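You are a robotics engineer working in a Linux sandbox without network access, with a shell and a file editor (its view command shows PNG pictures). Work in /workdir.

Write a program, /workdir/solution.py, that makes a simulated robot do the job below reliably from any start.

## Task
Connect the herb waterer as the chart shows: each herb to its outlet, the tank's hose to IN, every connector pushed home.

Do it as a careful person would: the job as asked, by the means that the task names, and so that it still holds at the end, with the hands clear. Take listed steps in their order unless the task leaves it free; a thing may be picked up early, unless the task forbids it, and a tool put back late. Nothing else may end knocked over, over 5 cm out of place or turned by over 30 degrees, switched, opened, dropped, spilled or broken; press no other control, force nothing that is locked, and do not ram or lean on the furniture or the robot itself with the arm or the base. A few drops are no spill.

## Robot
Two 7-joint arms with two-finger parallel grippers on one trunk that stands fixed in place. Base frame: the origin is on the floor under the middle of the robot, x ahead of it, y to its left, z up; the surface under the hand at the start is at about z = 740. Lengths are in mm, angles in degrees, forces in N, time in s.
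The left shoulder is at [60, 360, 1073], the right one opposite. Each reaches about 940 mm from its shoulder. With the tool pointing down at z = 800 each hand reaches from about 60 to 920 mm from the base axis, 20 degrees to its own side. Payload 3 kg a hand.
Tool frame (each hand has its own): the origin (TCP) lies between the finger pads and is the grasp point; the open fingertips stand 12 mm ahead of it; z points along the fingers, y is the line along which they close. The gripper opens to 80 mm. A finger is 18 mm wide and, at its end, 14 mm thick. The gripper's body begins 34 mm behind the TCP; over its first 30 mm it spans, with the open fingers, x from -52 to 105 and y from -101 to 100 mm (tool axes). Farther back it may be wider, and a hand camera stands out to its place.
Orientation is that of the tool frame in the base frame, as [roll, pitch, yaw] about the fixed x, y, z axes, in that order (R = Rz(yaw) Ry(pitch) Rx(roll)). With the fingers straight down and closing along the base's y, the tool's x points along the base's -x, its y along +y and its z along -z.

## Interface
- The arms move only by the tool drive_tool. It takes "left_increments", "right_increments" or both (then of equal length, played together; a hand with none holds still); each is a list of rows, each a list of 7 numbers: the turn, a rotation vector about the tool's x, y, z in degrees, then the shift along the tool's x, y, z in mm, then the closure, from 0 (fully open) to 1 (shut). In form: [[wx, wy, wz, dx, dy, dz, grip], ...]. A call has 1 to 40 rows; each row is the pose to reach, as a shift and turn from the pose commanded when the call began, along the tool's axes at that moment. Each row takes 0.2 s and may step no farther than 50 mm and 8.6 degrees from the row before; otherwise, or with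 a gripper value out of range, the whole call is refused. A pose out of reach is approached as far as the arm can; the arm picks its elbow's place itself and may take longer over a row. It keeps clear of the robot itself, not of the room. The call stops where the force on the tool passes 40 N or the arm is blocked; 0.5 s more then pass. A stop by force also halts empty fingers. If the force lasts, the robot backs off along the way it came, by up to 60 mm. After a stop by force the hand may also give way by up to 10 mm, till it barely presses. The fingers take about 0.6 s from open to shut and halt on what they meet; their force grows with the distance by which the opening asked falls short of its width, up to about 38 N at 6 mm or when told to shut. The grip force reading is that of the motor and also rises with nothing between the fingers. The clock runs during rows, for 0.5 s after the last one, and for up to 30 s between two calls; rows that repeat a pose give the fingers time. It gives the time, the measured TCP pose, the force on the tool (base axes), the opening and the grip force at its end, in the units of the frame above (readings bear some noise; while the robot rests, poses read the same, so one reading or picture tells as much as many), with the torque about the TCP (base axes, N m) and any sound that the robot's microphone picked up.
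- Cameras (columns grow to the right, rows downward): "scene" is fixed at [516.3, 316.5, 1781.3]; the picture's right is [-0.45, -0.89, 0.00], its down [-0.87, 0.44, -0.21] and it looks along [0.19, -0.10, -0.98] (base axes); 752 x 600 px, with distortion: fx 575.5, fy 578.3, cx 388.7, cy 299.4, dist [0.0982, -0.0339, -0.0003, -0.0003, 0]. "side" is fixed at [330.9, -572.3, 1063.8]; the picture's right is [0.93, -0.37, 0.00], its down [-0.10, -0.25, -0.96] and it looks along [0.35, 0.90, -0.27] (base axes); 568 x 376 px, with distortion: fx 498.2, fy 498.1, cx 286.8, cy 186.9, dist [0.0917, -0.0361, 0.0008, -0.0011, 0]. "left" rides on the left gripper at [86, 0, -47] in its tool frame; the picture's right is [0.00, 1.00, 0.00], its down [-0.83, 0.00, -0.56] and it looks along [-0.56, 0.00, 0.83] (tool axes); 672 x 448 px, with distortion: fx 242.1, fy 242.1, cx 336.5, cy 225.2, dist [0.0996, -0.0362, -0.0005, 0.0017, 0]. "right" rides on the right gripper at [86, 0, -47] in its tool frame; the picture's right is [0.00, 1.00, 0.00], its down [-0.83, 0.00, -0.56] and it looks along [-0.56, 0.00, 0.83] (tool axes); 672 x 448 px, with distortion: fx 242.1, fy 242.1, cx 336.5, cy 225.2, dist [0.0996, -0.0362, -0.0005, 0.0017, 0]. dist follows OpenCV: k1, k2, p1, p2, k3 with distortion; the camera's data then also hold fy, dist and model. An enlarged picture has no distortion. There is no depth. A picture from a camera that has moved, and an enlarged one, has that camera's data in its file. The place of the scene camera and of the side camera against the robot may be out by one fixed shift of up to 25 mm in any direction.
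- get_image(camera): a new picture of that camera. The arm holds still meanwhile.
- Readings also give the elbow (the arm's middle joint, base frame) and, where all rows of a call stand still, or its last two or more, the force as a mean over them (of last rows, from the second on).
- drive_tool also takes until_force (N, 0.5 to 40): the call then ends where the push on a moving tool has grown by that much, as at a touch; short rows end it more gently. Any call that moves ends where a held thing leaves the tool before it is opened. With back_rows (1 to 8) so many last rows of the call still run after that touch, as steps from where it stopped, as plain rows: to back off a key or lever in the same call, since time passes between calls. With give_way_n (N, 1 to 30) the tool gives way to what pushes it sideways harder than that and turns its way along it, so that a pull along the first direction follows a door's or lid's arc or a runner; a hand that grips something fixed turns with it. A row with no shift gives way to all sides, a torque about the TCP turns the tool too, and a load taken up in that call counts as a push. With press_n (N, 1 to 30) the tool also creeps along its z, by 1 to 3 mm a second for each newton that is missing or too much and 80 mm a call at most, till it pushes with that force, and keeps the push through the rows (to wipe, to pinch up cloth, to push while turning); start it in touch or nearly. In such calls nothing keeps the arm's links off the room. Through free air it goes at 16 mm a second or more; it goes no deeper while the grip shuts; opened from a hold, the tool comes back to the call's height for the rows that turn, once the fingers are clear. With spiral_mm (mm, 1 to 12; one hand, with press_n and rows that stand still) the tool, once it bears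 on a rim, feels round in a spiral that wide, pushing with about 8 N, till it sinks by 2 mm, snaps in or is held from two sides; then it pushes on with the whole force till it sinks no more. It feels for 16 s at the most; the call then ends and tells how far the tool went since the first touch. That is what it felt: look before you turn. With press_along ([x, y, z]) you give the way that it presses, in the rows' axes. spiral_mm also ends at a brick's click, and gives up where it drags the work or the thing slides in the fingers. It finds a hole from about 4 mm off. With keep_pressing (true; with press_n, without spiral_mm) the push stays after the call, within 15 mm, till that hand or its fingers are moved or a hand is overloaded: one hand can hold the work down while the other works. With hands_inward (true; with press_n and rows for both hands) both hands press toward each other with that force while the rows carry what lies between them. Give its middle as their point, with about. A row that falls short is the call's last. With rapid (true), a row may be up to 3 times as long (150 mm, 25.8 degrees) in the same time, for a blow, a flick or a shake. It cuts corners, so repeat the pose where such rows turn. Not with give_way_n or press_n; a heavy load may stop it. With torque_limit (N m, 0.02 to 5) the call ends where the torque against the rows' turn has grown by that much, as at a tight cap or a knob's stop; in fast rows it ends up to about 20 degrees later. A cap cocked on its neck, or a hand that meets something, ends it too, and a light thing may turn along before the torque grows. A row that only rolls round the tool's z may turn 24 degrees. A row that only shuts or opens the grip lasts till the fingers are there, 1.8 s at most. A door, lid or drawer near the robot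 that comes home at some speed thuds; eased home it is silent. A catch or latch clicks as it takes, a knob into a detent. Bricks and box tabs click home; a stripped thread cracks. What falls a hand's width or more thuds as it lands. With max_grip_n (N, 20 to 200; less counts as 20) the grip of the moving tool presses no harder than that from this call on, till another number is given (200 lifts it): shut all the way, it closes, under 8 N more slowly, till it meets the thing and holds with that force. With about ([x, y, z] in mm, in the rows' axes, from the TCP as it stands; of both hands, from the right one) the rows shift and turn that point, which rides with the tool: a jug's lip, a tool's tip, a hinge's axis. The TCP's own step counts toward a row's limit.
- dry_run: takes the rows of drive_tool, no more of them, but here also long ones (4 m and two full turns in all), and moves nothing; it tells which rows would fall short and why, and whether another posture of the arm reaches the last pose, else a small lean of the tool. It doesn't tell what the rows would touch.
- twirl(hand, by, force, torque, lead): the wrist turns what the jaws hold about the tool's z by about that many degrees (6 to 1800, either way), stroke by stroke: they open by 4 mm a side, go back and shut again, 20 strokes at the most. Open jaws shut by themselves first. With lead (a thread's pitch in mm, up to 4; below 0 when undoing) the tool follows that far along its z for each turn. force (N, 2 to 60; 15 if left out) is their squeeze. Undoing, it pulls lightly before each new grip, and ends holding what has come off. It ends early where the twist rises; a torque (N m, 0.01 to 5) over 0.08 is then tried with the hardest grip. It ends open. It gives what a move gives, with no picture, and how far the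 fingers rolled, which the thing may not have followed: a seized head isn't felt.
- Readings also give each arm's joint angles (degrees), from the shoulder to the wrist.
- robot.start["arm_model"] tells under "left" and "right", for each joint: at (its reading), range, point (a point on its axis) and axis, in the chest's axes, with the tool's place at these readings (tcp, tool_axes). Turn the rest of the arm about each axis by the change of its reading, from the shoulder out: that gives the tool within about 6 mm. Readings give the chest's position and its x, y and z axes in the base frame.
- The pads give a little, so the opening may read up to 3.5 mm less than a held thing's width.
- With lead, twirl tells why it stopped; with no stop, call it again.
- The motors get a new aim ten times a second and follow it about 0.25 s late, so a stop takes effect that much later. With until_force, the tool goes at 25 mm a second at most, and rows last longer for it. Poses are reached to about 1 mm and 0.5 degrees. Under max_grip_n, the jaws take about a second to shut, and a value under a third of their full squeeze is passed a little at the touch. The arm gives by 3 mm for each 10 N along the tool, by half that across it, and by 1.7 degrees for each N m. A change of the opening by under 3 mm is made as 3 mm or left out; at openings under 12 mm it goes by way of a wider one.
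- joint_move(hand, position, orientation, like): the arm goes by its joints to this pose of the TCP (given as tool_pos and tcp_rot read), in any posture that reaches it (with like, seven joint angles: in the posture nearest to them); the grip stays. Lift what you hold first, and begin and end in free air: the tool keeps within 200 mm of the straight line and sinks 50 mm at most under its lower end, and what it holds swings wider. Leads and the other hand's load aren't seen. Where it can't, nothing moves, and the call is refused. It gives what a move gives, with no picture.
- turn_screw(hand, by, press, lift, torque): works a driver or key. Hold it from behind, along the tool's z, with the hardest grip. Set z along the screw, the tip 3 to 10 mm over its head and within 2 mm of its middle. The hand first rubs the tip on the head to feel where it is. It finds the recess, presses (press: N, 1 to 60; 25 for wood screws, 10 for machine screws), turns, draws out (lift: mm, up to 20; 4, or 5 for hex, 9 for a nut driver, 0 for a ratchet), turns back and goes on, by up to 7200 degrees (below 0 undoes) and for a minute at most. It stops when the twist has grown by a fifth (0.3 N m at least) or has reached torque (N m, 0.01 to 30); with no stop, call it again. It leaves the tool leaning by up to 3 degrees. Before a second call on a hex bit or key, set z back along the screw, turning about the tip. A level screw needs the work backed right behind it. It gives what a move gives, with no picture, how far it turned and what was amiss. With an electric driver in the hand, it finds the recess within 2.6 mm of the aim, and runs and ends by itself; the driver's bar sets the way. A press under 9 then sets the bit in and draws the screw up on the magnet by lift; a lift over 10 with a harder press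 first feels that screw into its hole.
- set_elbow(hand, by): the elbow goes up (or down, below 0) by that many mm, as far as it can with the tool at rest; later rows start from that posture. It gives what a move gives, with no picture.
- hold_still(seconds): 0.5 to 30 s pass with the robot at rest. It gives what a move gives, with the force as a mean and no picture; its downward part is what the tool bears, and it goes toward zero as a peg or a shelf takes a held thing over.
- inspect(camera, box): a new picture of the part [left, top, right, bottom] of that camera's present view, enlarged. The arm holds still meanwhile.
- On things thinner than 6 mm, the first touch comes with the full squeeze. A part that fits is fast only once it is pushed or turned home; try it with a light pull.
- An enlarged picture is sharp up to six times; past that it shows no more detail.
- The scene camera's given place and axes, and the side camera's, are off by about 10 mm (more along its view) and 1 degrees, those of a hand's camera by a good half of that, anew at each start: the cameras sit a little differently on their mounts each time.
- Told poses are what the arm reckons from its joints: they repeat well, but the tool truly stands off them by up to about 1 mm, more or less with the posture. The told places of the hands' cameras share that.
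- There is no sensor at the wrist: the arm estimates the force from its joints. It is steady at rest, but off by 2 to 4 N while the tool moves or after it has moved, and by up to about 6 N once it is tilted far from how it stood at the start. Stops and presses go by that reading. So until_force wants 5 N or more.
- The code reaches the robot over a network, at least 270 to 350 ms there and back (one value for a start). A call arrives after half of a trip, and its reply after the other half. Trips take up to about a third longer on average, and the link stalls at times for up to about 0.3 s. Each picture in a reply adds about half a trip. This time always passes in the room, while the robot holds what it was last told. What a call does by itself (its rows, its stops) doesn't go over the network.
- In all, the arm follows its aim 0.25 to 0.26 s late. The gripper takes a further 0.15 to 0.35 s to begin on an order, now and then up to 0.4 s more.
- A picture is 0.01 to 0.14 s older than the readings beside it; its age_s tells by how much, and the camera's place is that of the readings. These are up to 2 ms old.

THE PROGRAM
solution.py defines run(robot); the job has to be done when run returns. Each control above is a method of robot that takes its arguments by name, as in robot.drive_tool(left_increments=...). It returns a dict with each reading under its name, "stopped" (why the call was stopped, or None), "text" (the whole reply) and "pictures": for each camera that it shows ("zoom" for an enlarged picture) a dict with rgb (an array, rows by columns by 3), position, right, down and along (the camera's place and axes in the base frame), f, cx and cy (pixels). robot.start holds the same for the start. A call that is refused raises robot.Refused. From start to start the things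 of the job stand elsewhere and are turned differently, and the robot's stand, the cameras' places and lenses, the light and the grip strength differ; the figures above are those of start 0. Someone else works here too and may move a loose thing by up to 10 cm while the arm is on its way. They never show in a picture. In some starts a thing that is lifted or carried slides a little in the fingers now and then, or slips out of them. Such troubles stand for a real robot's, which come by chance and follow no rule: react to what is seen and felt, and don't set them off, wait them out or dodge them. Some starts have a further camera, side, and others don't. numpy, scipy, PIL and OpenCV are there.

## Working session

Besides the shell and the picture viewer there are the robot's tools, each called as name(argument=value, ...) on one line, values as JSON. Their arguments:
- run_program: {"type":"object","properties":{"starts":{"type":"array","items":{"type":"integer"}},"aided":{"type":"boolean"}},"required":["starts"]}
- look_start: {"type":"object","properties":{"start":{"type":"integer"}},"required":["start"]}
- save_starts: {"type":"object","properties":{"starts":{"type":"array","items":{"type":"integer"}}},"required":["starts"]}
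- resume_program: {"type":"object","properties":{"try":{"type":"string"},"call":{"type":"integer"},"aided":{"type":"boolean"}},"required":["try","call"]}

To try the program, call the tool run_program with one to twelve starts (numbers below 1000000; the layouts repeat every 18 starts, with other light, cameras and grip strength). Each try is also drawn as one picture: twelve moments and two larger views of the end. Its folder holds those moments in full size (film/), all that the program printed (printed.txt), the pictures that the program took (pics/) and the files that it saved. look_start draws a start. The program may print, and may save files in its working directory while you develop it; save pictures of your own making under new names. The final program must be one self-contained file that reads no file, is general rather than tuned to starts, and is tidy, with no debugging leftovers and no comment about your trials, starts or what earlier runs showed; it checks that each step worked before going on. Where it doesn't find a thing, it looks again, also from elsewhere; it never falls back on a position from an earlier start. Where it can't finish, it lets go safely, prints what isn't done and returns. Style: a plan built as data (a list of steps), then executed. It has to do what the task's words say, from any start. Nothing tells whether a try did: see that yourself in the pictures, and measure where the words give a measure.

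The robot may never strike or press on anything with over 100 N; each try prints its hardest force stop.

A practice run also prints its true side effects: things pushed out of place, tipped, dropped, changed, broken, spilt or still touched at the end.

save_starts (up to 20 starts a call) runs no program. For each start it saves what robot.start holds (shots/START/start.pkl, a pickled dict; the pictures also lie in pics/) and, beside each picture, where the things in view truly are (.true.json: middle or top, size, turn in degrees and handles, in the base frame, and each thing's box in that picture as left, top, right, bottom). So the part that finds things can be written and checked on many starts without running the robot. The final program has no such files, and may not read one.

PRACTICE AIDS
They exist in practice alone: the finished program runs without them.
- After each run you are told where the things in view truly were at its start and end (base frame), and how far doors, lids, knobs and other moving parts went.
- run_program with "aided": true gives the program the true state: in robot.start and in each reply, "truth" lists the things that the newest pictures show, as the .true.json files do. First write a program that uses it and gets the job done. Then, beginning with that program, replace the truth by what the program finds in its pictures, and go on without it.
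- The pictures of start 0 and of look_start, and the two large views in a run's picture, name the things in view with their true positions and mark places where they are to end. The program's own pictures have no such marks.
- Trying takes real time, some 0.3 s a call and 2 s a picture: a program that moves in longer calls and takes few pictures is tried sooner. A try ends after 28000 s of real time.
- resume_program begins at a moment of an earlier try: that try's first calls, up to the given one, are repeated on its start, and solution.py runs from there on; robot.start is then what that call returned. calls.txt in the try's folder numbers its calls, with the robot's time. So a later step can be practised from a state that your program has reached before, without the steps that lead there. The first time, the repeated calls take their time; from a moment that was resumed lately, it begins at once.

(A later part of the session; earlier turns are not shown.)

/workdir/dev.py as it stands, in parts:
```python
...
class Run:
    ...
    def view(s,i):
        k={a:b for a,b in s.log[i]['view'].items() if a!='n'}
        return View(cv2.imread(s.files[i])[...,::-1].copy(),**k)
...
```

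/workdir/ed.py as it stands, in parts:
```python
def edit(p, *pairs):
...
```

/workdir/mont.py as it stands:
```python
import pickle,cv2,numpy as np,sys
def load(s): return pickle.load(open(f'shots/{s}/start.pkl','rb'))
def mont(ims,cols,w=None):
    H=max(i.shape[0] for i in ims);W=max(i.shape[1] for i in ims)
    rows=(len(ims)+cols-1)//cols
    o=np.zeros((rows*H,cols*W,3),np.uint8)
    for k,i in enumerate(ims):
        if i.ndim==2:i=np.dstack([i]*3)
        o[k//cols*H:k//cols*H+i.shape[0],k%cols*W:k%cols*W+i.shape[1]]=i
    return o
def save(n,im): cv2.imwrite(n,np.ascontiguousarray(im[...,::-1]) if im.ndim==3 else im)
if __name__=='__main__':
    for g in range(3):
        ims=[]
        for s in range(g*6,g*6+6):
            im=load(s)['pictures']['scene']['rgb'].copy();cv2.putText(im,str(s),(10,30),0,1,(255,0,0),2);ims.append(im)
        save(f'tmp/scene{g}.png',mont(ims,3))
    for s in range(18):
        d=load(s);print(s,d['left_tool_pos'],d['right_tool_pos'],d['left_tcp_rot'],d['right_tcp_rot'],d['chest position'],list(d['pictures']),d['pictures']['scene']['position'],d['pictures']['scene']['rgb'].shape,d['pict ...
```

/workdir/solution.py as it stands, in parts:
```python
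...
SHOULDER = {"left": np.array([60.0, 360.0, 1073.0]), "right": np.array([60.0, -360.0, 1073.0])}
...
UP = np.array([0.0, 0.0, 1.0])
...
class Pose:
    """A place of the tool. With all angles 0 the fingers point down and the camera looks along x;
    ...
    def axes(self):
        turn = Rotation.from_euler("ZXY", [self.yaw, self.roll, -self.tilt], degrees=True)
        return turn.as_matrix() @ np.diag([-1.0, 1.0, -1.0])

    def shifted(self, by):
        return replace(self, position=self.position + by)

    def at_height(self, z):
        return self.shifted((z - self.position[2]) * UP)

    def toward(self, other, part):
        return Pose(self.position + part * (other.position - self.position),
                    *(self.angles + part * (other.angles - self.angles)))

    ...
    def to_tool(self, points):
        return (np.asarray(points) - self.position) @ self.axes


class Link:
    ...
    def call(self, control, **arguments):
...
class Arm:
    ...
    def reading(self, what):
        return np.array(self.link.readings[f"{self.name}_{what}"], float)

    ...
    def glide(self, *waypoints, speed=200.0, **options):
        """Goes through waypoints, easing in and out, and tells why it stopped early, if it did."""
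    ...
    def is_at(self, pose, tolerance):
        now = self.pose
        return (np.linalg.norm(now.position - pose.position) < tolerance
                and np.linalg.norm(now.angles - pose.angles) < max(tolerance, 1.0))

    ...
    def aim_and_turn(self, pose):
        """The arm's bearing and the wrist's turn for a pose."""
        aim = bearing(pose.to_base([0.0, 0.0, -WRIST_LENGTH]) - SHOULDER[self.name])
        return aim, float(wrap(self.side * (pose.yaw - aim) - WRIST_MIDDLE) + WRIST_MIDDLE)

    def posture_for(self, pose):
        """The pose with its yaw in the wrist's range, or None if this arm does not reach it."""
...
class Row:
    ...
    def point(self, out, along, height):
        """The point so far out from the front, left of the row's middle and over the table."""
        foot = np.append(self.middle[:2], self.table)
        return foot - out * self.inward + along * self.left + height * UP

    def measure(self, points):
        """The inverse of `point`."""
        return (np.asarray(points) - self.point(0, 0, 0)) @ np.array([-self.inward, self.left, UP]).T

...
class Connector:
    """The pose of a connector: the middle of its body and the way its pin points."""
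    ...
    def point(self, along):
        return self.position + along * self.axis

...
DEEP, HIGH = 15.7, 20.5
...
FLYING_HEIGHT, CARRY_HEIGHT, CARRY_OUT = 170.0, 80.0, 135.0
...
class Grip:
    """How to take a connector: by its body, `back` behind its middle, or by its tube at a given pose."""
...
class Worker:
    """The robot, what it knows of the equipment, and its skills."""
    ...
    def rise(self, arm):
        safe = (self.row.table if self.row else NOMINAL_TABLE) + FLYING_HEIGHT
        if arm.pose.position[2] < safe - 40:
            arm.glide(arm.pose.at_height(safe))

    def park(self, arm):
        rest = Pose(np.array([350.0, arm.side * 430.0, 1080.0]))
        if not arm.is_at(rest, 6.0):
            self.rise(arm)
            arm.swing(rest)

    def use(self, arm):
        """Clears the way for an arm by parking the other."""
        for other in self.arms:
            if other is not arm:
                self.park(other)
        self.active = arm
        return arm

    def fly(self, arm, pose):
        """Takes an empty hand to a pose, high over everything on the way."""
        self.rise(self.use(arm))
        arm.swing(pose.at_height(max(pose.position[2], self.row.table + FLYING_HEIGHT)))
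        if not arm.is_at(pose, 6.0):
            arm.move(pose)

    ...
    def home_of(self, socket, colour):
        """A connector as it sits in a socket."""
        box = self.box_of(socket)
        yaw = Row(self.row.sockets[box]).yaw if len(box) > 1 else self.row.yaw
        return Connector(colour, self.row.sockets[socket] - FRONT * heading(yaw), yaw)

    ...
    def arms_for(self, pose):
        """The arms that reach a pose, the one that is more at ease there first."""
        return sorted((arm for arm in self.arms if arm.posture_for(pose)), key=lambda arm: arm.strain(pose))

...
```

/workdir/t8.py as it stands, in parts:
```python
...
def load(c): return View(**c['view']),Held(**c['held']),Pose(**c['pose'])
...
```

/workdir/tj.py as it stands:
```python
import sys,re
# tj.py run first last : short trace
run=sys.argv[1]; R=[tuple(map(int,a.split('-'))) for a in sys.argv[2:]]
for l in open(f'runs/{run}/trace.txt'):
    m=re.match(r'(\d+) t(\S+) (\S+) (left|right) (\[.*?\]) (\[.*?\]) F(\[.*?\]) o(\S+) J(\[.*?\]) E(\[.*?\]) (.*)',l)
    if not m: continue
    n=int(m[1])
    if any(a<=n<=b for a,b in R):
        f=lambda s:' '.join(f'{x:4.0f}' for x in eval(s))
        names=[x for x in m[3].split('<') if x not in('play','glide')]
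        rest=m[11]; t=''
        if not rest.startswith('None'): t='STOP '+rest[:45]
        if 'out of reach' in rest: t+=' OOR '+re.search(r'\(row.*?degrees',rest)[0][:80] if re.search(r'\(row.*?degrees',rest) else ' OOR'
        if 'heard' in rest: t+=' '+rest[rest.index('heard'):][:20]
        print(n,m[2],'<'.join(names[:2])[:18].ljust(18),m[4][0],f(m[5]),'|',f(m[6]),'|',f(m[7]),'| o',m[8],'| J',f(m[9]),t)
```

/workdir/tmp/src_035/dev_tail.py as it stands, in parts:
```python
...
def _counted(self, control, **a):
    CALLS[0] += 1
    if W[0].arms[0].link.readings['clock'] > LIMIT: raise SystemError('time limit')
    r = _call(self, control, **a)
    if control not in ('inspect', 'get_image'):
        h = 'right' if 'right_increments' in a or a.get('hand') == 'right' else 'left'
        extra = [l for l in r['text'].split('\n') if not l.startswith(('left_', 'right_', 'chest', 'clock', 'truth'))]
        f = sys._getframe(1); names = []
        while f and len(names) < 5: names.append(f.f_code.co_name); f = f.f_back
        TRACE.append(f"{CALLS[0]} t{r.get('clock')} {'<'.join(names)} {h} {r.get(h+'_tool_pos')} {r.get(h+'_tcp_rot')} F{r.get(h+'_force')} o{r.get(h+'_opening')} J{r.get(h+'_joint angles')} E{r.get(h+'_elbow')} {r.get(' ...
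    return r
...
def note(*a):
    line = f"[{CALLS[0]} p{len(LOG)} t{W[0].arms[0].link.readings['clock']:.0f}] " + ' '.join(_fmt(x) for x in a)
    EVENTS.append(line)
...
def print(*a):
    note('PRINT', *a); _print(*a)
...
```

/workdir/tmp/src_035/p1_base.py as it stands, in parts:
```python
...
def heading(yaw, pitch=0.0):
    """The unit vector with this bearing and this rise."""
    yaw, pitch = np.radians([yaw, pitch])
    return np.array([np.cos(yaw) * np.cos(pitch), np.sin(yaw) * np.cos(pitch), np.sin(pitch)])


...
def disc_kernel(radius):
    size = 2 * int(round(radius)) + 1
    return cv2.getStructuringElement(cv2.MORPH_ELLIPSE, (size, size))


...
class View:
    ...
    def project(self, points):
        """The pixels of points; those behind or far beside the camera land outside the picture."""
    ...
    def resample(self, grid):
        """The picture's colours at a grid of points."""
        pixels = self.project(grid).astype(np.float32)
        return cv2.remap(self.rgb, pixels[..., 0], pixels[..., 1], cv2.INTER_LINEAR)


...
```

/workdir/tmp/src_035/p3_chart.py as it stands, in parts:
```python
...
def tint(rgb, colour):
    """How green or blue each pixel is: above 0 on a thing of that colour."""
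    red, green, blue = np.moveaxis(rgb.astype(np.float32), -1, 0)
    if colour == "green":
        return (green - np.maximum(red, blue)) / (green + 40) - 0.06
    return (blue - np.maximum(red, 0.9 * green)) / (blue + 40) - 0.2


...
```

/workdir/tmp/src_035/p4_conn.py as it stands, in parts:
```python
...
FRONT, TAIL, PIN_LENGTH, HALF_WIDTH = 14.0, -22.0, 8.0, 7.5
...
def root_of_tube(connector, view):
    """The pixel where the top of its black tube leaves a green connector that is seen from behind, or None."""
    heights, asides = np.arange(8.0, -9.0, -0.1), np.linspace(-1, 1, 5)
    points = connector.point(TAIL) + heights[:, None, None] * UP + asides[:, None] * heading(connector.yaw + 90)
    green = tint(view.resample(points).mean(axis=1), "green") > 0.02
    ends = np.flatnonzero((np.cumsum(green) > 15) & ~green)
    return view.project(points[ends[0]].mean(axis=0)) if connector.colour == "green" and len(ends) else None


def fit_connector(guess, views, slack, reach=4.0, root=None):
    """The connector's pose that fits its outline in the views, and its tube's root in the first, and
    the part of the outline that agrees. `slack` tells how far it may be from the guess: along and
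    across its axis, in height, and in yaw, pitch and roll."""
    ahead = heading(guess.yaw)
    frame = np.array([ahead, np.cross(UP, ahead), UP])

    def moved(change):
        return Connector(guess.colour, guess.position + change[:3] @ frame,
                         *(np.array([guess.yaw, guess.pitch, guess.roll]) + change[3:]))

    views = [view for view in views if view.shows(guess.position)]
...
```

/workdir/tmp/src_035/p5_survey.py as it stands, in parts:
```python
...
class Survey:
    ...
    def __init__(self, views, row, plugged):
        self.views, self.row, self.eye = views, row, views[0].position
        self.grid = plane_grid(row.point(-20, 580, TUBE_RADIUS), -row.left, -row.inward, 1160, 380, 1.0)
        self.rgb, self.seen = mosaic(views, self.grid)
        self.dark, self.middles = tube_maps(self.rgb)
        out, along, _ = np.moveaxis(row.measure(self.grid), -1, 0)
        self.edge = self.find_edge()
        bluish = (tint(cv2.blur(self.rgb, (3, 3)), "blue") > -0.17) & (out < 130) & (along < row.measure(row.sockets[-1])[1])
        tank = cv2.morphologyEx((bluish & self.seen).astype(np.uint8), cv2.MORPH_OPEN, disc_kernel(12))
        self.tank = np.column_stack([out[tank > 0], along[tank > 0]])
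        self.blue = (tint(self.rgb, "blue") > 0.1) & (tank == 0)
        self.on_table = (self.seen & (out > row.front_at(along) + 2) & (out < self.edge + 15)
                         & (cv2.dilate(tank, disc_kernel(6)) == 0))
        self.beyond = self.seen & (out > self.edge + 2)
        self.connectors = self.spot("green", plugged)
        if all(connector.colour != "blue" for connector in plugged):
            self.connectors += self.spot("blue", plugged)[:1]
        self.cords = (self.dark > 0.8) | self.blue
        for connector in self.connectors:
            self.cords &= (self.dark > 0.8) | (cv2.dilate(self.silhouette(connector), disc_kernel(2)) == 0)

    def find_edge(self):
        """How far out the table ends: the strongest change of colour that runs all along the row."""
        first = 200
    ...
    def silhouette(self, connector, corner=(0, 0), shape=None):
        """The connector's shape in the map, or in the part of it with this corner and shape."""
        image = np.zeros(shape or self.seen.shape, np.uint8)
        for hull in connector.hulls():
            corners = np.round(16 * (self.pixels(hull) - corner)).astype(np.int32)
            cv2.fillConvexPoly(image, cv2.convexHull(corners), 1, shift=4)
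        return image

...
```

```bash
cd /workdir && python tj.py 035_start117 328-343 | cut -c1-200; python tj.py 035_start117 375-385 | cut -c1-200; grep -c 'out of reach' runs/03[15]*/trace.txt; grep -h 'out of reach' runs/03[15]*/trace.txt | grep -v -E 'tank|rise<' | sed -E 's/^([0-9]+) t\S+ (\S+) (\S+) (\[[^]]*\]) (\[[^]]*\]).*(J\[[^]]*\]).*\((row[^)]*\))[^;]*;([^)]*)\).*/\1 \2 \3 \4 \5 \6 \7 \8/' | sed 's/play<glide<//' | cut -c1-230 | head -20
```

```text
328 642.1 swing<fly          l  447  390  909 |  180   28  -93 |    1   -1   -2 | o 21.8 | J  -43  -12   47  156  -34   37  119 
329 643.8 move<fly           l  448  389  851 | -180   28  -93 |    1    0   -2 | o 21.8 | J  -93  -19   99  157  -25   23  117 
331 646.0 move<take          l  446  390  795 |  180   28  -93 |   -0    2   -0 | o 21.8 | J -109  -31  120  156   -5   13  107 
333 648.3 move<settle        l  448  388  775 |  180   28  -93 |    0   -1   -1 | o 21.8 | J -112  -35  126  155    2   10  103 
334 649.8 settle<take        l  448  388  775 |  180   28  -93 |    0   -1   -1 | o 21.8 | J -112  -35  126  155    4   10  101 
335 651.9 take<plug          l  447  388  756 |  180   28  -93 |   -1    0    0 | o 21.8 | J -115  -38  132  154   11    8   97 
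336 653.7 set_opening<take   l  447  388  756 |  180   28  -93 |   -1    0    0 | o 14.1 | J -115  -38  132  154   11    8   97 
337 655.8 move<carry         l  447  387  819 |  180   28  -93 |    0    0   -1 | o 14.1 | J  -98  -32  112  157    8   17   95 
338 659.9 move<carry         l  516  364  817 | -180   31  180 |    0   -1    0 | o 14.1 | J -159  -24  154  157  -21  -32   20 
340 662.1 move<sight         l  517  411  820 |  179   30  179 |    1   -0   -1 | o 14.1 | J -165  -25  151  155  -31  -32   22  OOR (row 4: joint 1, 6 at its end (1 is at the shoulder); short by 9.0 
341 663.3 move<sight         l  516  418  819 |  179   30  179 |   -1   -2   -1 | o 14.1 | J -165  -26  149  155  -34  -33   24  OOR (row 2: joint 1, 6 at its end (1 is at the shoulder); short by 6.0 
342 664.8 let_go<recover     l  498  417  822 |  179   30  179 |    2   -0   -1 | o 14.1 | J -163  -24  147  158  -33  -33   22  OOR (row 3: joint 1, 6 at its end (1 is at the shoulder); short by 14.0
343 666.0 let_go<recover     l  498  417  818 |  179   29  179 |    2    0    0 | o 14.1 | J -163  -24  147  158  -34  -33   23  OOR (row 2: joint 1, 6 at its end (1 is at the shoulder); short by 11.0
375 734.6 move<carry         l  519   -8  824 |  180   28 -180 |   -0    0   -1 | o 14.1 | J   46   43    8  100  122  -33  -80 
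377 737.2 move<sight         l  520   56  822 | -180   28 -180 |    0   -1    1 | o 14.1 | J   48   36    1  114  116  -24  -72 
380 740.9 plug<advance       l  544   24  795 | -180   27 -180 |   -0    0   -1 | o 14.1 | J   42   45    8  100  121  -29  -82 
381 742.4 move<settle        l  546   25  794 |  180   27  180 |   -1    1   -1 | o 14.1 | J   41   45    8  100  120  -28  -83 
382 743.9 settle<plug        l  547   24  795 | -180   26 -180 |   -0    1   -0 | o 14.1 | J   40   45   10   99  121  -30  -84 
383 752.2 shift<push         l  568   24  794 |  180   25  180 |   -2    2   -2 | o 13.7 | J   34   49   14   93  122  -33  -90 STOP stopped in row 37 (left hand): the force on t heard: snap stopped 
384 754.0 set_opening<releas l  568   23  796 | -180   26 -180 |   -3    1    0 | o 21.8 | J   36   48   13   94  121  -32  -88 
385 755.9 release<plug       l  564   24  820 | -180   26 -180 |    0   -1   -0 | o 21.8 | J   36   45   13   95  125  -33  -91 
runs/031_start108/trace.txt:0
runs/031_start109/trace.txt:2
runs/031_start110/trace.txt:0
runs/031_start112/trace.txt:2
runs/031_start113/trace.txt:2
runs/031_start119/trace.txt:0
runs/031_start123/trace.txt:0
runs/031_start125/trace.txt:2
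runs/035_start111/trace.txt:0
runs/035_start114/trace.txt:4
runs/035_start116/trace.txt:0
runs/035_start117/trace.txt:15
runs/035_start120/trace.txt:0
runs/035_start124/trace.txt:7
177 gap_at<seat<advance left [654.0, 285.6, 838.2] [179.3, 28.5, 179.5] J[-163.2, -28.8, 163.2, 128.6, -48.6, -7.6, 53.5] row 2: joint 1, 3 at its end (1 is at the shoulder)  short by 10.0 mm and 3.0 degrees
401 gap_at<seat<advance left [653.3, 297.5, 834.1] [179.8, 28.6, 179.7] J[-163.9, -29.3, 163.6, 130.3, -39.9, -9.5, 44.5] row 2: joint 1, 3 at its end (1 is at the shoulder)  short by 14.0 mm and 3.0 degrees
254 gap_at<seat<advance left [639.7, 435.5, 853.0] [-179.6, 22.8, -179.6] J[-163.5, -40.4, 140.7, 105.2, -117.5, -32.4, 117.9] row 3: joint 1, 6, 7 at its end (1 is at the shoulder)  short by 6.0 mm and 3.0 degrees
401 gap_at<seat<advance left [652.7, 344.6, 828.4] [-179.9, 24.0, -179.9] J[-146.6, -47.0, 131.9, 107.0, -104.3, -32.5, 118.4] row 2: joint 6, 7 at its end (1 is at the shoulder)  short by 21.0 mm and 4.0 degrees
436 gap_at<seat<advance left [645.8, 392.4, 847.9] [179.8, 23.3, 179.6] J[-154.5, -42.6, 135.5, 106.5, -112.2, -32.5, 118.2] row 3: joint 6, 7 at its end (1 is at the shoulder)  short by 11.0 mm and 4.0 degrees
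525 gap_at<seat<advance left [638.7, 226.6, 856.7] [180.0, 18.8, -179.9] J[11.9, 39.8, 6.5, 90.9, 162.5, -32.5, -150.4] row 4: joint 5, 6 at its end (1 is at the shoulder)  short by 16.0 mm and 6.0 degrees
59 shift<push<push_box_back<look_round<connect left [537.3, 289.4, 784.1] [179.6, 32.1, 179.7] J[31.8, 33.1, -21.4, 151.5, -4.4, -33.9, 21.0] row 3: joint 6 at its end (1 is at the shoulder)  short by 4.0 mm and 1.0 degrees
70 push_box_back<look_round<connect left [526.0, 389.8, 792.5] [179.8, 30.4, -180.0] J[-8.7, 27.9, 3.5, 154.6, -2.2, -32.8, -3.8] row 4: joint 6 at its end (1 is at the shoulder)  short by 9.0 mm and 3.0 degrees
239 gap_at<seat<advance right [529.8, -99.8, 865.5] [180.0, 16.3, 179.9] J[34.8, 32.8, 0.1, 102.3, 162.5, -32.6, -131.3] row 4: joint 5, 6 at its end (1 is at the shoulder)  short by 6.0 mm and 3.0 degrees
340 move<sight<plug left [517.2, 410.7, 819.5] [179.4, 30.2, 179.1] J[-164.9, -24.9, 150.6, 155.4, -31.4, -32.3, 22.3] row 4: joint 1, 6 at its end (1 is at the shoulder)  short by 9.0 mm and 1.0 degrees
341 move<sight<plug left [516.5, 418.1, 819.2] [179.4, 30.2, 179.1] J[-164.9, -25.5, 148.9, 154.9, -34.1, -32.8, 23.8] row 2: joint 1, 6 at its end (1 is at the shoulder)  short by 6.0 mm and 1.0 degrees
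342 let_go<recover<connect left [497.6, 417.3, 821.7] [179.3, 29.5, 179.1] J[-162.9, -23.7, 146.9, 158.3, -33.4, -33.2, 22.4] row 3: joint 1, 6 at its end (1 is at the shoulder)  short by 14.0 mm and 1.0 degrees
343 let_go<recover<connect left [498.4, 417.0, 818.1] [179.2, 29.0, 179.0] J[-163.1, -24.3, 147.2, 157.7, -33.7, -32.9, 22.8] row 2: joint 1, 6 at its end (1 is at the shoulder)  short by 11.0 mm and 0.0 degrees
356 rake<make_ready<advance left [464.5, 505.5, 760.7] [179.9, 27.6, -179.9] J[-53.5, 35.2, 26.9, 156.9, 0.3, -32.6, -34.3] row 7: joint 6 at its end (1 is at the shoulder)  short by 7.0 mm and 0.0 degrees
386 gap_at<seat<advance left [552.3, 24.1, 848.6] [-179.8, 22.0, 179.7] J[48.2, 42.4, -9.3, 89.4, 164.9, -32.7, -126.5] row 2: joint 5, 6 at its end (1 is at the shoulder)  short by 6.0 mm and 2.0 degrees
439 gap_at<seat<advance left [528.9, 395.7, 865.6] [-179.8, 15.3, 179.0] J[-144.9, -30.5, 126.3, 125.9, -121.0, -32.6, 117.3] row 4: joint 6, 7 at its end (1 is at the shoulder)  short by 4.0 mm and 2.0 degrees
556 rake<make_ready<advance left [480.9, 448.6, 776.7] [-180.0, 27.2, -179.9] J[146.8, -29.4, -163.1, 158.6, -1.5, -32.6, -18.6] row 6: joint 3, 6 at its end (1 is at the shoulder)  short by 7.0 mm and 1.0 degrees
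557 rake<make_ready<advance left [468.2, 449.1, 778.4] [-179.5, 26.6, -179.7] J[145.6, -28.2, -163.1, 160.5, -3.3, -32.6, -17.9] row 3: joint 3, 6 at its end (1 is at the shoulder)  short by 11.0 mm and 1.0 degrees
167 gap_at<seat<advance left [538.8, 75.2, 859.1] [-179.9, 18.0, -179.8] J[39.0, 36.0, -2.4, 97.9, 162.5, -32.8, -128.9] row 4: joint 5, 6 at its end (1 is at the shoulder)  short by 14.0 mm and 5.0 degrees
201 gap_at<seat<advance right [535.1, -50.9, 859.5] [179.4, 19.3, 179.8] J[44.0, 37.1, -5.6, 96.2, 164.1, -32.5, -127.6] row 4: joint 5, 6 at its end (1 is at the shoulder)  short by 14.0 mm and 6.0 degrees
```

```bash
cd /workdir && cat kin.py | head -60; cat exh.py; cat ex.py | head -30; python - <<'E'
import pickle
s=pickle.load(open('shots/0/start.pkl','rb'))
for h in ('left',):
    m=s['arm_model'][h]
    print(m if not isinstance(m,dict) else {k:(v if k!='joints' else None) for k,v in m.items()})
    for j in m.get('joints',[]): print(j)
E
python - <<'E'
from dev import *
for d in sorted(glob.glob('runs/03[15]*')+glob.glob('runs/029*')+glob.glob('runs/027*')+glob.glob('runs/026*')):
    r=Run(d); s=r.notes['sockets']; print(d[-3:],s[0].round(),s[-1].round(),end=' | ')
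E
```

```text
import pickle,numpy as np
from scipy.spatial.transform import Rotation as R
M=pickle.load(open('/workdir/shots/0/start.pkl','rb'))['arm_model']
def fk(q,h='left'):
    m=M[h]; Rm=np.eye(3); t=np.zeros(3); pts=[]
    for a,p,ax,qq in zip(m['at'],m['point'],m['axis'],q):
        r=R.from_rotvec(np.array(ax)*np.radians(qq-a)).as_matrix(); p=np.array(p)
        pts.append(Rm@p+t+[0,0,1073]); t=t+Rm@(p-r@p); Rm=Rm@r
    return Rm@m['tcp']+t+[0,0,1073], Rm@np.array(m['tool_axes']).T, np.array(pts)
if __name__=='__main__':
    np.set_printoptions(precision=0,suppress=True,linewidth=200)
    from dev import HAND_POINTS
    np.set_printoptions(precision=0)
    rest=[-14.5,-47.7,.8,158.5,.7,69,-14.3]
    for q in ([14.4,38.5,6.5,90.6,162.4,-33,-148.5],[-137.6,-43.6,122.5,114.2,-100.1,-33.6,118.3]):
        for f in np.linspace(0,1,11):
            p,A,_=fk(np.array(q)*(1-f)+f*np.array(rest)); H=p+HAND_POINTS@A.T
            over=H[H[:,0]>680]
            print(round(f,1),p,'min z',H[:,2].min().round(),'lowest over boxes',over[:,2].min().round() if len(over) else None)
def tr(w,k):
    T=[t for t in w.arms[0].link.readings['truth'] if t['name']=='green connector']
    t=min(T,key=lambda t:np.linalg.norm(np.array(t['centre'])-w.row.sockets[k])); return t['centre'],t['tilt']
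def st(a,pose,tag=''):
    note(tag,a.pose.position-pose.position,np.round(a.pose.angles-pose.angles,1),'F',a.force,'M',np.round(a.reading('moment')*100),a.opening)
RESUME=('031_start109',446)
{'at': [-14.11, -18.28, 2.2, 144.22, 0.87, 54.02, -12.54], 'range': [[-164.0, 164.0], [-99.0, 99.0], [-164.0, 164.0], [6.0, 174.0], [-164.0, 164.0], [-33.0, 179.0], [-209.0, 119.0]], 'point': [[60.0, 360.0, 0.0], [60.0, 360.0, 0.0], [-36.1, 335.8, 300.1], [40.6, 351.8, 325.9], [391.6, 428.6, 167.3], [391.6, 428.6, 167.3], [477.5, 447.6, 60.3]], 'axis': [[0.0, 0.0, -1.0], [-0.2439, 0.9698, 0.0], [0.3042, 0.0765, -0.9495], [-0.2083, 0.978, 0.0121], [-0.7903, -0.1756, 0.587], [-0.217, 0.9762, -0.0002], [-0.0007, 0.0001, 1.0]], 'slides': [False, False, False, False, False, False, False], 'tcp': [477.6, 447.6, -39.7], 'tool_axes': [[-1.0, 0.0, -0.0007], [0.0, 1.0, -0.0001], [0.0007, -0.0001, -1.0]]}
111 [679. 385. 781.] [ 681. -286.  779.] | 113 [680. 434. 779.] [ 679. -235.  780.] | 124 [580. 436. 781.] [ 580. -235.  779.] | Traceback (most recent call last):
  File "<stdin>", line 3, in <module>
KeyError: 'sockets'
```

```bash
cd /workdir && python - <<'E'
from dev import *
seen={}
for d in sorted(glob.glob('runs/03[15]*')+glob.glob('runs/029*')+glob.glob('runs/027*')+glob.glob('runs/026*')+glob.glob('runs/024*')):
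    try: s=Run(d).notes['sockets']
    except Exception: continue
    seen[int(d[-3:])-108]=(s[5].round()[:2],s[0].round()[1],s[-1].round()[1])
for k in sorted(seen): print(k,*seen[k],end=' | ')
E
sed -n 1,12p runs/035_start117/calls.txt | cut -c1-200; grep -n 'dry_run' runs/*/calls.txt | head -3
```

```text
0 [780. 224.] 586.0 -85.0 | 1 [680. 123.] 484.0 -185.0 | 2 [681. 175.] 542.0 -135.0 | 3 [680.  24.] 385.0 -286.0 | 4 [677. 126.] 489.0 -185.0 | 5 [680.  73.] 435.0 -235.0 | 6 [665. 224.] 593.0 -85.0 | 7 [680.  74.] 435.0 -235.0 | 8 [780. 224.] 595.0 -85.0 | 9 [580.  24.] 390.0 -285.0 | 10 [679. 175.] 541.0 -134.0 | 11 [780.  74.] 441.0 -235.0 | 12 [780.  25.] 389.0 -285.0 | 13 [680. 223.] 584.0 -85.0 | 14 [580.  74.] 436.0 -235.0 | 15 [780. 174.] 544.0 -136.0 | 16 [580.  75.] 436.0 -235.0 | 17 [681. 174.] 539.0 -135.0 | 1 1.9 s joint_move
2 3.9 s joint_move
3 4.2 s inspect
4 5.0 s inspect
5 5.5 s inspect
6 8.0 s joint_move
7 8.4 s get_image
8 10.2 s joint_move
9 10.6 s get_image
10 13.2 s joint_move
11 13.6 s get_image
12 15.6 s joint_move
runs/002_start0/calls.txt:22:22 22.2 s dry_run
runs/010_start0/calls.txt:3:3 6.3 s dry_run
runs/010_start0/calls.txt:4:4 6.6 s dry_run
```

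```bash
cd /workdir && grep -n 'dry_run' -A0 runs/010_start0/printed.txt | head -3; sed -n '50,58p' runs/035_start117/calls.txt; cat > ex.py <<'E'
RESUME=('035_start117',55)
def EXPERIMENT(robot):
    import re
    w=Worker(robot); row=w.row; rng=np.random.default_rng(1)
    cases=[]
    while len(cases)<36:
        along=rng.uniform(-420,420); yaw=(90 if along>0 else 270)+rng.uniform(-25,25)
        if rng.random()<.2: yaw+=180
        c=Connector('green',row.point(rng.uniform(125,240),along,7.5),yaw)
        s=int(rng.choice([0,1,2,3,4,5,6,7] if along>0 else [3,4,5,6,7,8,9,10]))
        g=Grip(c,DEEP); home=w.home_of(s,'green')
        arms=[a for a in w.arms_for(g.pose()) if a.posture_for(g.pose(home).shifted(5*home.axis))]
        if arms: cases.append((arms[0],g,home,s))
    cases.sort(key=lambda c:c[0].name)
    V={'A':(0,10,0),'B':(-45,25,45),'C':(-80,35,70),'D':(0,40,0)}
    for name,(a1,a2,a3) in V.items():
        bad=[]
        for k,(arm,g,home,s) in enumerate(cases):
            w.use(arm)
            pose=arm.posture_for(g.pose()); hp=arm.posture_for(g.pose(home))
            top=pose.at_height(row.table+FLYING_HEIGHT); aim,turn=arm.aim_and_turn(top)
            try: arm.link.call("joint_move",hand=arm.name,position=top.position.tolist(),orientation=Rotation.from_matrix(top.axes).as_euler("xyz",degrees=True).tolist(),like=[-arm.side*aim+a1,a2,a3,120.,0.,45.,turn])
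            except Trouble as e: bad.append((k,'refused')); continue
            arm.last_yaw=top.yaw; J=arm.reading('joint angles')
            st,go=row.measure([pose.position,hp.position]); lead=np.clip(go[1]-st[1],-50,50)*(1 if st[0]<160 else .3)
            hp=replace(hp,tilt=31.); hover=hp.shifted(-40*home.axis+30*UP); aside=32*row.left*np.sign(st[1]-go[1])
            way=[top,pose,pose.at_height(row.table+80),replace(pose,position=row.point(135,st[1]+lead,80)),hover.shifted(aside),hover.shifted(-aside),hp.shifted(-15*home.axis),hp.shifted(8*home.axis),hp.shifted(25*UP),hp.shifted(55*UP),Pose(home.point(-45)+95*UP,hp.yaw,10.)]
            P=[];leg=[]
            for j,(a,b,n) in enumerate(zip(way,way[1:],(6,3,3,14,2,2,2,2,2,4))):
                P+=[a.toward(b,(i+1)/n) for i in range(n)]; leg+=[j]*n
            s0=arm.pose; rows=[[*map(float,Rotation.from_matrix(s0.axes.T@p.axes).as_rotvec(degrees=True)),*map(float,s0.to_tool(p.position)),0.] for p in P]
            try: t=robot.dry_run(**{arm.name+'_increments':rows})['text']
            except robot.Refused as e: t='REF '+str(e)
            if k==0 and name=='A': note(t[:300])
            m=re.search(r'[Rr]ows? (\d+)',t)
            if 'short' in t and m: bad.append((k,arm.name[0],s,leg[int(m[1])-1],J.round()[[0,1,2,4]].astype(int).tolist())); 
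            if 'short' in t and m and len(bad)==1: note(t[:400])
        note(name,len(bad),bad)
E
cat src/p*.py src/dev_tail.py exh.py ex.py > solution.py
```

```text
50 89.0 s joint_move
51 89.3 s get_image
52 89.9 s inspect
53 90.4 s inspect
54 90.9 s inspect
55 91.4 s inspect
56 98.9 s joint_move
57 100.7 s drive_tool
58 105.4 s drive_tool
```

resume_program(try="035_start117", call=55, aided=true)

```text
start 117: the program ran to its end; ended at 747 s after 294 calls; force stops 0; side effects: none; picture: runs/036_start117/film.png
truly, at the start (base frame, mm): black tube middle [335.0, -6.0, 743.0]; green connector middle [339.0, 291.0, 748.0], turned 167.0 degrees; green connector middle [331.0, -303.0, 748.0], turned 175.0 degrees; black tube middle [437.0, 196.0, 743.0]; green connector middle [492.0, 485.0, 748.0], turned 176.0 degrees; green connector middle [379.0, -94.0, 748.0], turned 165.0 degrees; black tube middle [430.0, -27.0, 744.0]; green connector middle [408.0, 266.0, 748.0], turned -76.0 degrees; green connector middle [429.0, -324.0, 748.0], turned 172.0 degrees; black tube middle [465.0, 98.0, 744.0]; green connector middle [439.0, 390.0, 748.0], turned -73.0 degrees; green connector middle [464.0, -198.0, 748.0], turned -180.0 degrees; black tube middle [489.0, 26.0, 743.0]; green connector middle [492.0, 323.0, 748.0], turned 166.0 degrees; green connector middle [486.0, -270.0, 748.0], turned 175.0 degrees; blue hose middle [518.0, -244.0, 745.0]
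truly, at the end (base frame, mm): black tube middle [335.0, -6.0, 743.0]; green connector middle [339.0, 291.0, 748.0], turned 167.0 degrees; green connector middle [331.0, -303.0, 748.0], turned 175.0 degrees; black tube middle [437.0, 196.0, 743.0]; green connector middle [492.0, 485.0, 748.0], turned 176.0 degrees; green connector middle [379.0, -94.0, 748.0], turned 165.0 degrees; black tube middle [430.0, -27.0, 744.0]; green connector middle [408.0, 266.0, 748.0], turned -76.0 degrees; green connector middle [429.0, -324.0, 748.0], turned 172.0 degrees; black tube middle [465.0, 98.0, 744.0]; green connector middle [439.0, 390.0, 748.0], turned -73.0 degrees; green connector middle [464.0, -198.0, 748.0], turned -180.0 degrees; black tube middle [489.0, 26.0, 743.0]; green connector middle [492.0, 323.0, 748.0], turned 166.0 degrees; green connector middle [486.0, -270.0, 748.0], turned 175.0 degrees; blue hose middle [518.0, -244.0, 745.0]
```

```bash
cd /workdir && cut -c1-900 runs/036_start117/events.txt
```

```text
[56 p0 t95] every row is in reach
[78 p0 t194] left hand would fall short: row 1, 2, 3, 4, 5, 6, 7, 8, 9, 10, 11, 12, 13, 14, 15, 16, 17, 18, 19, 20, 21, 22, 23, 24, 25, 26, 27, 28, 29, 30, 31, 32, 33, 34, 35, 36 (row 1: the arm would meet the robot's body; short by 3.0 mm and 0.0 degrees; another posture of the arm reaches the last pose)
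[92 p0 t259] A 1 [(22, 'l', 3, 0, [-10, -26, 11, -45])]
[116 p0 t359] left hand would fall short: row 1, 2, 3, 4, 5, 6, 7, 8, 9, 10, 11, 12, 13, 14, 15, 16, 17, 18, 19, 20, 21, 22, 23, 24, 25, 26, 27, 28, 29, 30, 31, 32, 33, 34, 35, 36 (row 1: the arm would meet the robot's body; short by 3.0 mm and 0.0 degrees; another posture of the arm reaches the last pose)
[130 p0 t422] B 1 [(22, 'l', 3, 0, [-10, -26, 10, -46])]
[168 p0 t573] C 2 [(8, 'refused'), (22, 'l', 3, 0, [-10, -26, 11, -46])]
[192 p0 t681] left hand would fall short: row 2, 3, 4, 5, 6, 7, 8, 9, 10, 11, 12, 13, 14, 15, 16, 17, 18, 19, 20, 21, 22, 23, 24, 25, 26, 27, 28, 29, 30, 31, 32, 33, 34, 35, 36, 37 (row 2: the arm would meet the robot's body; short by 27.0 mm and 0.0 degrees; another posture of the arm reaches the last pose)
[206 p0 t746] D 1 [(22, 'l', 3, 0, [-10, -26, 11, -46])]
```

```bash
cd /workdir && grep -E '^[0-9]+ t\S+ EXPERIMENT' runs/036_start117/trace.txt | head -72 | awk 'NR%2==1' | python -c "
import sys,re,numpy as np
from dev import *
R=[]
for k,l in enumerate(sys.stdin):
    m=re.match(r'(\d+) t(\S+) (\S+) (left|right) (\[.*?\]) (\[.*?\]) F(\[.*?\]) o(\S+) J(\[.*?\])',l)
    p=np.array(eval(m[5]));A=Rotation.from_euler('xyz',eval(m[6]),degrees=True).as_matrix()
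    w=p-207*A[:,2]; R.append((round(np.linalg.norm(w-SHOULDER[m[4]])),k,m[4][0],p.round(),w.round(),np.round(eval(m[9]))))
for r in sorted(R,key=lambda r:r[0])[:6]: print(*r)
"; cat > ex.py <<'E'
RESUME=('035_start124',55)
def EXPERIMENT(robot):
    w=Worker(robot); row=w.row; arm=w.arms[1]
    touch=Pose(row.point(45,-457,45),row.yaw,39.)
    arm.asked_opening=0.
    J=lambda t:note(t,arm,arm.reading('joint angles'),arm.reading('elbow'))
    for by in (-30,-80):
        w.fly(arm, replace(touch, tilt=20.0).shifted(-40 * row.inward + 50 * UP)); J('fly')
        arm.link.call('set_elbow',hand='right',by=by); J('elbow')
        note(arm.glide(touch.shifted(-12 * row.inward), speed=60.0)); J('near')
        arm.glide(replace(arm.pose, tilt=25.0).shifted(-40 * row.inward + 20 * UP), speed=60.0); J('back')
        w.park(arm)
E
cat src/p*.py src/dev_tail.py exh.py ex.py > solution.py
```

```text
284 3 l [361. 201. 910.] [ 336.  296. 1092.] [ 51. -23. -25. 173.  51.  15. -98.]
285 21 l [360. 200. 910.] [ 336.  295. 1093.] [  26.  -20.    2.  171.   66.   23. -108.]
286 11 l [365. 400. 910.] [ 340.  306. 1093.] [-10. -26.  11. 174. -45.  32. 114.]
286 29 l [365. 399. 910.] [ 340.  306. 1093.] [-10. -26.  10. 174. -46.  32. 114.]
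300 4 l [396. 303. 909.] [ 357.  393. 1092.] [  26.  -22.  -21.  171.   49.   23. -106.]
300 22 l [396. 303. 910.] [ 357.  393. 1092.] [   9.  -20.   -2.  169.   59.   28. -112.]
```

resume_program(try="035_start124", call=55, aided=true)

```text
start 124: the program ran to its end; ended at 120 s after 15 calls; force stops 0; side effects: none; picture: runs/037_start124/film.png
truly, at the start (base frame, mm): black tube middle [351.0, 29.0, 743.0]; green connector middle [346.0, 326.0, 748.0], turned 168.0 degrees; green connector middle [357.0, -268.0, 748.0], turned 177.0 degrees; black tube middle [395.0, 201.0, 743.0]; green connector middle [405.0, 498.0, 748.0], turned 164.0 degrees; green connector middle [384.0, -95.0, 748.0], turned 173.0 degrees; black tube middle [425.0, 7.0, 743.0]; green connector middle [425.0, 303.0, 748.0], turned 166.0 degrees; green connector middle [424.0, -290.0, 748.0], turned 175.0 degrees; black tube middle [555.0, 228.0, 743.0]; green connector middle [552.0, 525.0, 748.0], turned 155.0 degrees; green connector middle [567.0, -68.0, 748.0], turned 167.0 degrees; black tube middle [524.0, 124.0, 743.0]; green connector middle [504.0, 421.0, 748.0], turned 162.0 degrees; green connector middle [546.0, -172.0, 748.0], turned -180.0 degrees; blue hose middle [495.0, -194.0, 745.0]
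truly, at the end (base frame, mm): black tube middle [351.0, 29.0, 743.0]; green connector middle [346.0, 326.0, 748.0], turned 168.0 degrees; green connector middle [357.0, -268.0, 748.0], turned 177.0 degrees; black tube middle [395.0, 201.0, 743.0]; green connector middle [405.0, 498.0, 748.0], turned 164.0 degrees; green connector middle [384.0, -95.0, 748.0], turned 173.0 degrees; black tube middle [425.0, 7.0, 743.0]; green connector middle [425.0, 303.0, 748.0], turned 166.0 degrees; green connector middle [424.0, -290.0, 748.0], turned 175.0 degrees; black tube middle [555.0, 228.0, 743.0]; green connector middle [552.0, 525.0, 748.0], turned 155.0 degrees; green connector middle [567.0, -68.0, 748.0], turned 167.0 degrees; black tube middle [524.0, 124.0, 743.0]; green connector middle [504.0, 421.0, 748.0], turned 162.0 degrees; green connector middle [546.0, -172.0, 748.0], turned -180.0 degrees; blue hose middle [495.0, -194.0, 745.0]
```

```bash
cd /workdir && cut -c1-220 runs/037_start124/events.txt
```

```text
[58 p0 t92] fly right [  84.4 -456.4   94.9] [ 0.  20.1  0. ] F[-2.1  0.1  0.9] o0.0 [ -6.6  11.5   6.3 159.9   5.  -11.4  -5.8] [ 203.1 -366.9 1365.9]
[59 p0 t95] elbow right [  84.9 -456.7   95. ] [ 0.  20.1  0. ] F[-1.7 -0.1  0. ] o0.0 [-44.1  24.8  56.2 146.8  83.6 -22.5 -81.5] [ 233.  -431.7 1340.9]
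[60 p0 t96] None
[60 p0 t96] near right [  69.9 -457.1   69. ] [-0.  30.1  0.3] F[-0.5 -0.4  1.3] o0.0 [-22.6  25.3  23.6 158.   14.6 -32.6 -18. ] [ 259.9 -407.9 1326. ]
[61 p0 t98] back right [ 110.1 -456.8   88.8] [-0.1 24.9  0. ] F[-2.7 -0.1 -0.8] o0.0 [-23.9  14.7  25.7 165.   15.2 -24.1 -15.6] [ 214.  -389.  1359.9]
[65 p0 t108] fly right [  85.2 -457.5   94.9] [ 0.3 20.   0.1] F[-1.6 -1.3  3.4] o0.0 [ -3.7  11.4   0.5 160.   -6.1 -11.4   2.7] [ 202.9 -368.1 1366. ]
[66 p0 t111] elbow right [  85.3 -456.4   95. ] [ 0.4 19.9  0.2] F[-0.8 -0.7  1.5] o0.0 [ 50.   34.1 -65.3 145.5 -82.8 -32.9  82.5] [ 250. -250. 1315.]
[67 p0 t113] None
[67 p0 t113] near right [  70.4 -457.    69.7] [ 0.4 29.9 -0.2] F[-2.8  0.5 -1.5] o0.0 [ 17.3  24.9 -22.4 157.8 -18.  -32.7  16.7] [ 262.  -329.9 1327. ]
[68 p0 t115] back right [ 110.1 -457.3   88.8] [ 0.3 25.   0.1] F[-1.9  1.5 -0.7] o0.0 [ 17.9  14.7 -24.2 164.8 -19.4 -24.6  14.9] [ 216.1 -344.8 1359.9]
```

```bash
cd /workdir && cat > ex.py <<'E'
RESUME=('035_start124',55)
def EXPERIMENT(robot):
    w=Worker(robot); row=w.row; arm=w.arms[1]
    touch=Pose(row.point(45,-457,45),row.yaw,39.)
    arm.asked_opening=0.
    J=lambda t:note(t,arm,arm.reading('joint angles'),arm.reading('elbow'))
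    w.use(arm)
    for tilt,like in ((39,[0,10,0,120,0,45,0]),(39,[0,40,0,110,160,0,-170]),(50,[0,10,0,120,0,45,0])):
        top=replace(touch,tilt=tilt).shifted(-40*row.inward).at_height(row.table+FLYING_HEIGHT)
        arm.link.call("joint_move",hand=arm.name,position=top.position.tolist(),orientation=Rotation.from_matrix(top.axes).as_euler("xyz",degrees=True).tolist(),like=[float(x) for x in like]); J('fly')
        note(arm.glide(touch.shifted(-40*row.inward+50*UP),touch.shifted(-12 * row.inward), speed=60.0)); J('near')
        if arm.is_at(touch.shifted(-12*row.inward),3): arm.glide(touch.shifted(8*row.inward),speed=20.,until_force=25.); J('push')
        arm.glide(arm.pose.shifted(-40 * row.inward + 20 * UP), speed=60.0); J('back')
        w.rise(arm); J('rise')
        w.park(arm); J('park')
E
cat src/p*.py src/dev_tail.py exh.py ex.py > solution.py
```

```text
(no output)
```

resume_program(try="035_start124", call=55, aided=true)

```text
start 124: the program ran to its end; ended at 136 s after 17 calls; force stops 0; side effects: none; picture: runs/038_start124/film.png
truly, at the start (base frame, mm): black tube middle [351.0, 29.0, 743.0]; green connector middle [346.0, 326.0, 748.0], turned 168.0 degrees; green connector middle [357.0, -268.0, 748.0], turned 177.0 degrees; black tube middle [395.0, 201.0, 743.0]; green connector middle [405.0, 498.0, 748.0], turned 164.0 degrees; green connector middle [384.0, -95.0, 748.0], turned 173.0 degrees; black tube middle [425.0, 7.0, 743.0]; green connector middle [425.0, 303.0, 748.0], turned 166.0 degrees; green connector middle [424.0, -290.0, 748.0], turned 175.0 degrees; black tube middle [555.0, 228.0, 743.0]; green connector middle [552.0, 525.0, 748.0], turned 155.0 degrees; green connector middle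 [567.0, -68.0, 748.0], turned 167.0 degrees; black tube middle [524.0, 124.0, 743.0]; green connector middle [504.0, 421.0, 748.0], turned 162.0 degrees; green connector middle [546.0, -172.0, 748.0], turned -180.0 degrees; blue hose middle [495.0, -194.0, 745.0]
truly, at the end (base frame, mm): black tube middle [351.0, 29.0, 743.0]; green connector middle [346.0, 326.0, 748.0], turned 168.0 degrees; green connector middle [357.0, -268.0, 748.0], turned 177.0 degrees; black tube middle [395.0, 201.0, 743.0]; green connector middle [405.0, 498.0, 748.0], turned 164.0 degrees; green connector middle [384.0, -95.0, 748.0], turned 173.0 degrees; black tube middle [425.0, 7.0, 743.0]; green connector middle [425.0, 303.0, 748.0], turned 166.0 degrees; green connector middle [424.0, -290.0, 748.0], turned 175.0 degrees; black tube middle [555.0, 228.0, 743.0]; green connector middle [552.0, 525.0, 748.0], turned 155.0 degrees; green connector middle [567.0, -68.0, 748.0], turned 167.0 degrees; black tube middle [524.0, 124.0, 743.0]; green connector middle [504.0, 421.0, 748.0], turned 162.0 degrees; green connector middle [546.0, -172.0, 748.0], turned -180.0 degrees; blue hose middle [496.0, -195.0, 745.0]
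```

```bash
cd /workdir && cut -c1-220 runs/038_start124/events.txt
```

```text
[57 p0 t91] fly right [  85.5 -457.2  169.7] [ 0. 39.  0.] F[-1.2 -2.1  0.7] o79.9 [ -4.6   3.4   2.  168.5  -3.1 -30.9   0.6] [ 161.  -364.9 1384.1]
[58 p0 t93] None
[58 p0 t93] near right [  84.1 -457.   155.5] [-0.  38.4  0. ] F[-1.7 -0.7  0.5] o0.0 [-15.5   7.1  13.7 167.6   0.2 -32.9  -2.7] [ 179.  -373.1 1377. ]
[59 p0 t94] back right [ 116.7 -456.8  171.3] [-0.  38.5  0. ] F[-0.8 -0.7  0. ] o0.0 [-16.6  -0.7  13.5 173.8  -3.9 -31.6   1. ] [ 139. -363. 1390.]
[59 p0 t94] rise right [ 116.7 -456.8  171.3] [-0.  38.5  0. ] F[-0.8 -0.7  0. ] o0.0 [-16.6  -0.7  13.5 173.8  -3.9 -31.6   1. ] [ 139. -363. 1390.]
[60 p0 t98] park right [ 230.8 -516.9  340.3] [-0.2  0.1  0. ] F[-3.4 -0.2 -1. ] o0.0 [-14.2 -47.7   0.6 158.5   0.5  69.1 -13.8] [-112.2 -315.  1346.9]
[61 p0 t102] fly right [  85.1 -457.1  170.1] [ 0.3 39.1  0.2] F[-1.7  0.   1.1] o0.0 [-76.3 -37.2  89.9 155.  126.1  26.  -94.9] [  95.  -155.  1324.8]
[62 p0 t106] None
[62 p0 t106] near right [  57.4 -457.6   44.9] [-0.1 38.8 -0.2] F[-2.6 -0.8 -1. ] o0.0 [-100.7  -55.6  118.2  144.9  147.4   37.9 -101. ] [ 184.1  -95.9 1218.9]
[63 p0 t108] push right [  39.8 -457.    46.7] [-0.3 39.1 -0.3] F[-11.4   1.    5.8] o0.0 [-102.2  -56.7  118.4  142.1  146.    37.2  -99.4] [ 190.9  -96.2 1214. ]
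[64 p0 t110] back right [  76.8 -457.3   65.2] [ 0.  39.1 -0.1] F[-1.  -0.3  0.2] o0.0 [ -95.7  -52.2  114.2  149.5  146.4   37.5 -101.7] [ 162.   -99.2 1239.8]
[65 p0 t112] rise right [  76.7 -457.6  169.2] [ 0.  39.1 -0.1] F[-2.9 -0.1  0.5] o0.0 [-78.8 -37.   91.9 153.4 125.9  25.5 -94.8] [ 103.9 -155.  1324.2]
[66 p0 t116] park right [ 230.6 -517.2  340.1] [-0.   0.2 -0.1] F[-2.4  0.5  1.4] o0.0 [-14.3 -47.8   0.8 158.7   0.5  68.9 -14. ] [-112.9 -315.1 1346.1]
[67 p0 t121] fly right [  85.  -457.   170.2] [ 0.1 49.9 -0.2] F[-2.5 -0.1 -1.2] o0.0 [109.2  76.8 -81.7 162.3 144.2  51.9 -77. ] [  35.2  -40.  1134.2]
[68 p0 t125] None
[68 p0 t125] near right [  56.5 -456.2   44.2] [ 0.1 39.1  0.4] F[-2.4 -0.4 -0.5] o0.0 [ 93.5  80.5 -65.3 148.4 147.6  52.9 -76.6] [ 115.   -38.9 1091. ]
[69 p0 t127] push right [  39.2 -457.8   45.9] [-0.  39.  -0.2] F[-8.6  2.8 -0.6] o0.0 [ 91.3  81.3 -66.1 145.6 145.7  52.3 -75.8] [ 128.  -41. 1088.]
[70 p0 t129] back right [  77.7 -457.    65.4] [ 0.1 39.1 -0.2] F[-2.1  0.5  2.4] o0.0 [ 97.5  77.7 -67.7 153.2 145.7  52.6 -77. ] [  93.9  -37.  1110. ]
[71 p0 t131] rise right [  77.7 -457.8  170.4] [ 0.1 39.1 -0.1] F[-2.   0.5  0.8] o0.0 [105.2  73.3 -86.5 158.6 125.3  53.7 -70.5] [  60.2  -44.9 1159. ]
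[72 p0 t136] park right [ 230.8 -517.1  340.7] [-0.  -0.2  0.1] F[ 0.5  2.  -0.1] o0.0 [-14.3 -47.5   0.6 158.3   0.6  69.3 -14.1] [-110.9 -314.8 1347. ]
```

```bash
cd /workdir && cat ed.py; cat > /tmp/e1.py <<'E'
from ed import edit
edit('src/p3_chart.py',("(green - np.maximum(red, blue)) / (green + 40) - 0.06","(green - np.maximum(red, 0.85 * blue)) / (green + 40) - 0.06"))
edit('src/p4_conn.py',(("    heights, asides = np.arange(8.0, -9.0, -0.1)","\n\n\ndef fit_connector"),
'''    heights, asides = np.arange(8.0, -9.0, -0.1), np.linspace(-2, 2, 9)
    points = connector.point(TAIL) + heights[:, None, None] * UP + asides[:, None] * heading(connector.yaw + 90)
    green = tint(cv2.blur(view.resample(points), (3, 1)), "green") > 0.02
    ends = np.argwhere((np.cumsum(green, axis=0) > 15) & ~green)
    return view.project(points[tuple(ends[0])]) if connector.colour == "green" and len(ends) else None'''))
edit('src/p5_survey.py',('''        self.cords = (self.dark > 0.8) | self.blue
        for connector in self.connectors:
            self.cords &= (self.dark > 0.8) | (cv2.dilate(self.silhouette(connector), disc_kernel(2)) == 0)
''','''        for connector in self.connectors:
            if connector.colour == "blue":
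                self.blue &= cv2.dilate(self.silhouette(connector), disc_kernel(2)) == 0
        self.cords = (self.dark > 0.8) | self.blue
'''))
E
grep -n 'survey.blue\|self.blue' src/*.py | cut -c1-170
```

```text
def edit(p, *pairs):
    s=open(p).read()
    for a,b in pairs:
        if isinstance(a,tuple):
            i=s.index(a[0]); j=s.index(a[1],i) if a[1] else len(s); s=s[:i]+b+s[j:]
        else:
            assert s.count(a)==1,(p,a,s.count(a)); s=s.replace(a,b)
    open(p,'w').write(s)
src/p5_survey.py:18:        self.blue = (tint(self.rgb, "blue") > 0.1) & (tank == 0)
src/p5_survey.py:25:        self.cords = (self.dark > 0.8) | self.blue
src/p5_survey.py:67:        covered = (self.dark > 0.5) | (cv2.dilate(self.blue.astype(np.uint8), disc_kernel(1)) > 0) & (colour != "blue")
src/p5_trace.py:70:    likeness = survey.middles if connector.colour == "green" else cv2.blur(survey.blue.astype(np.float32), (5, 5))
```

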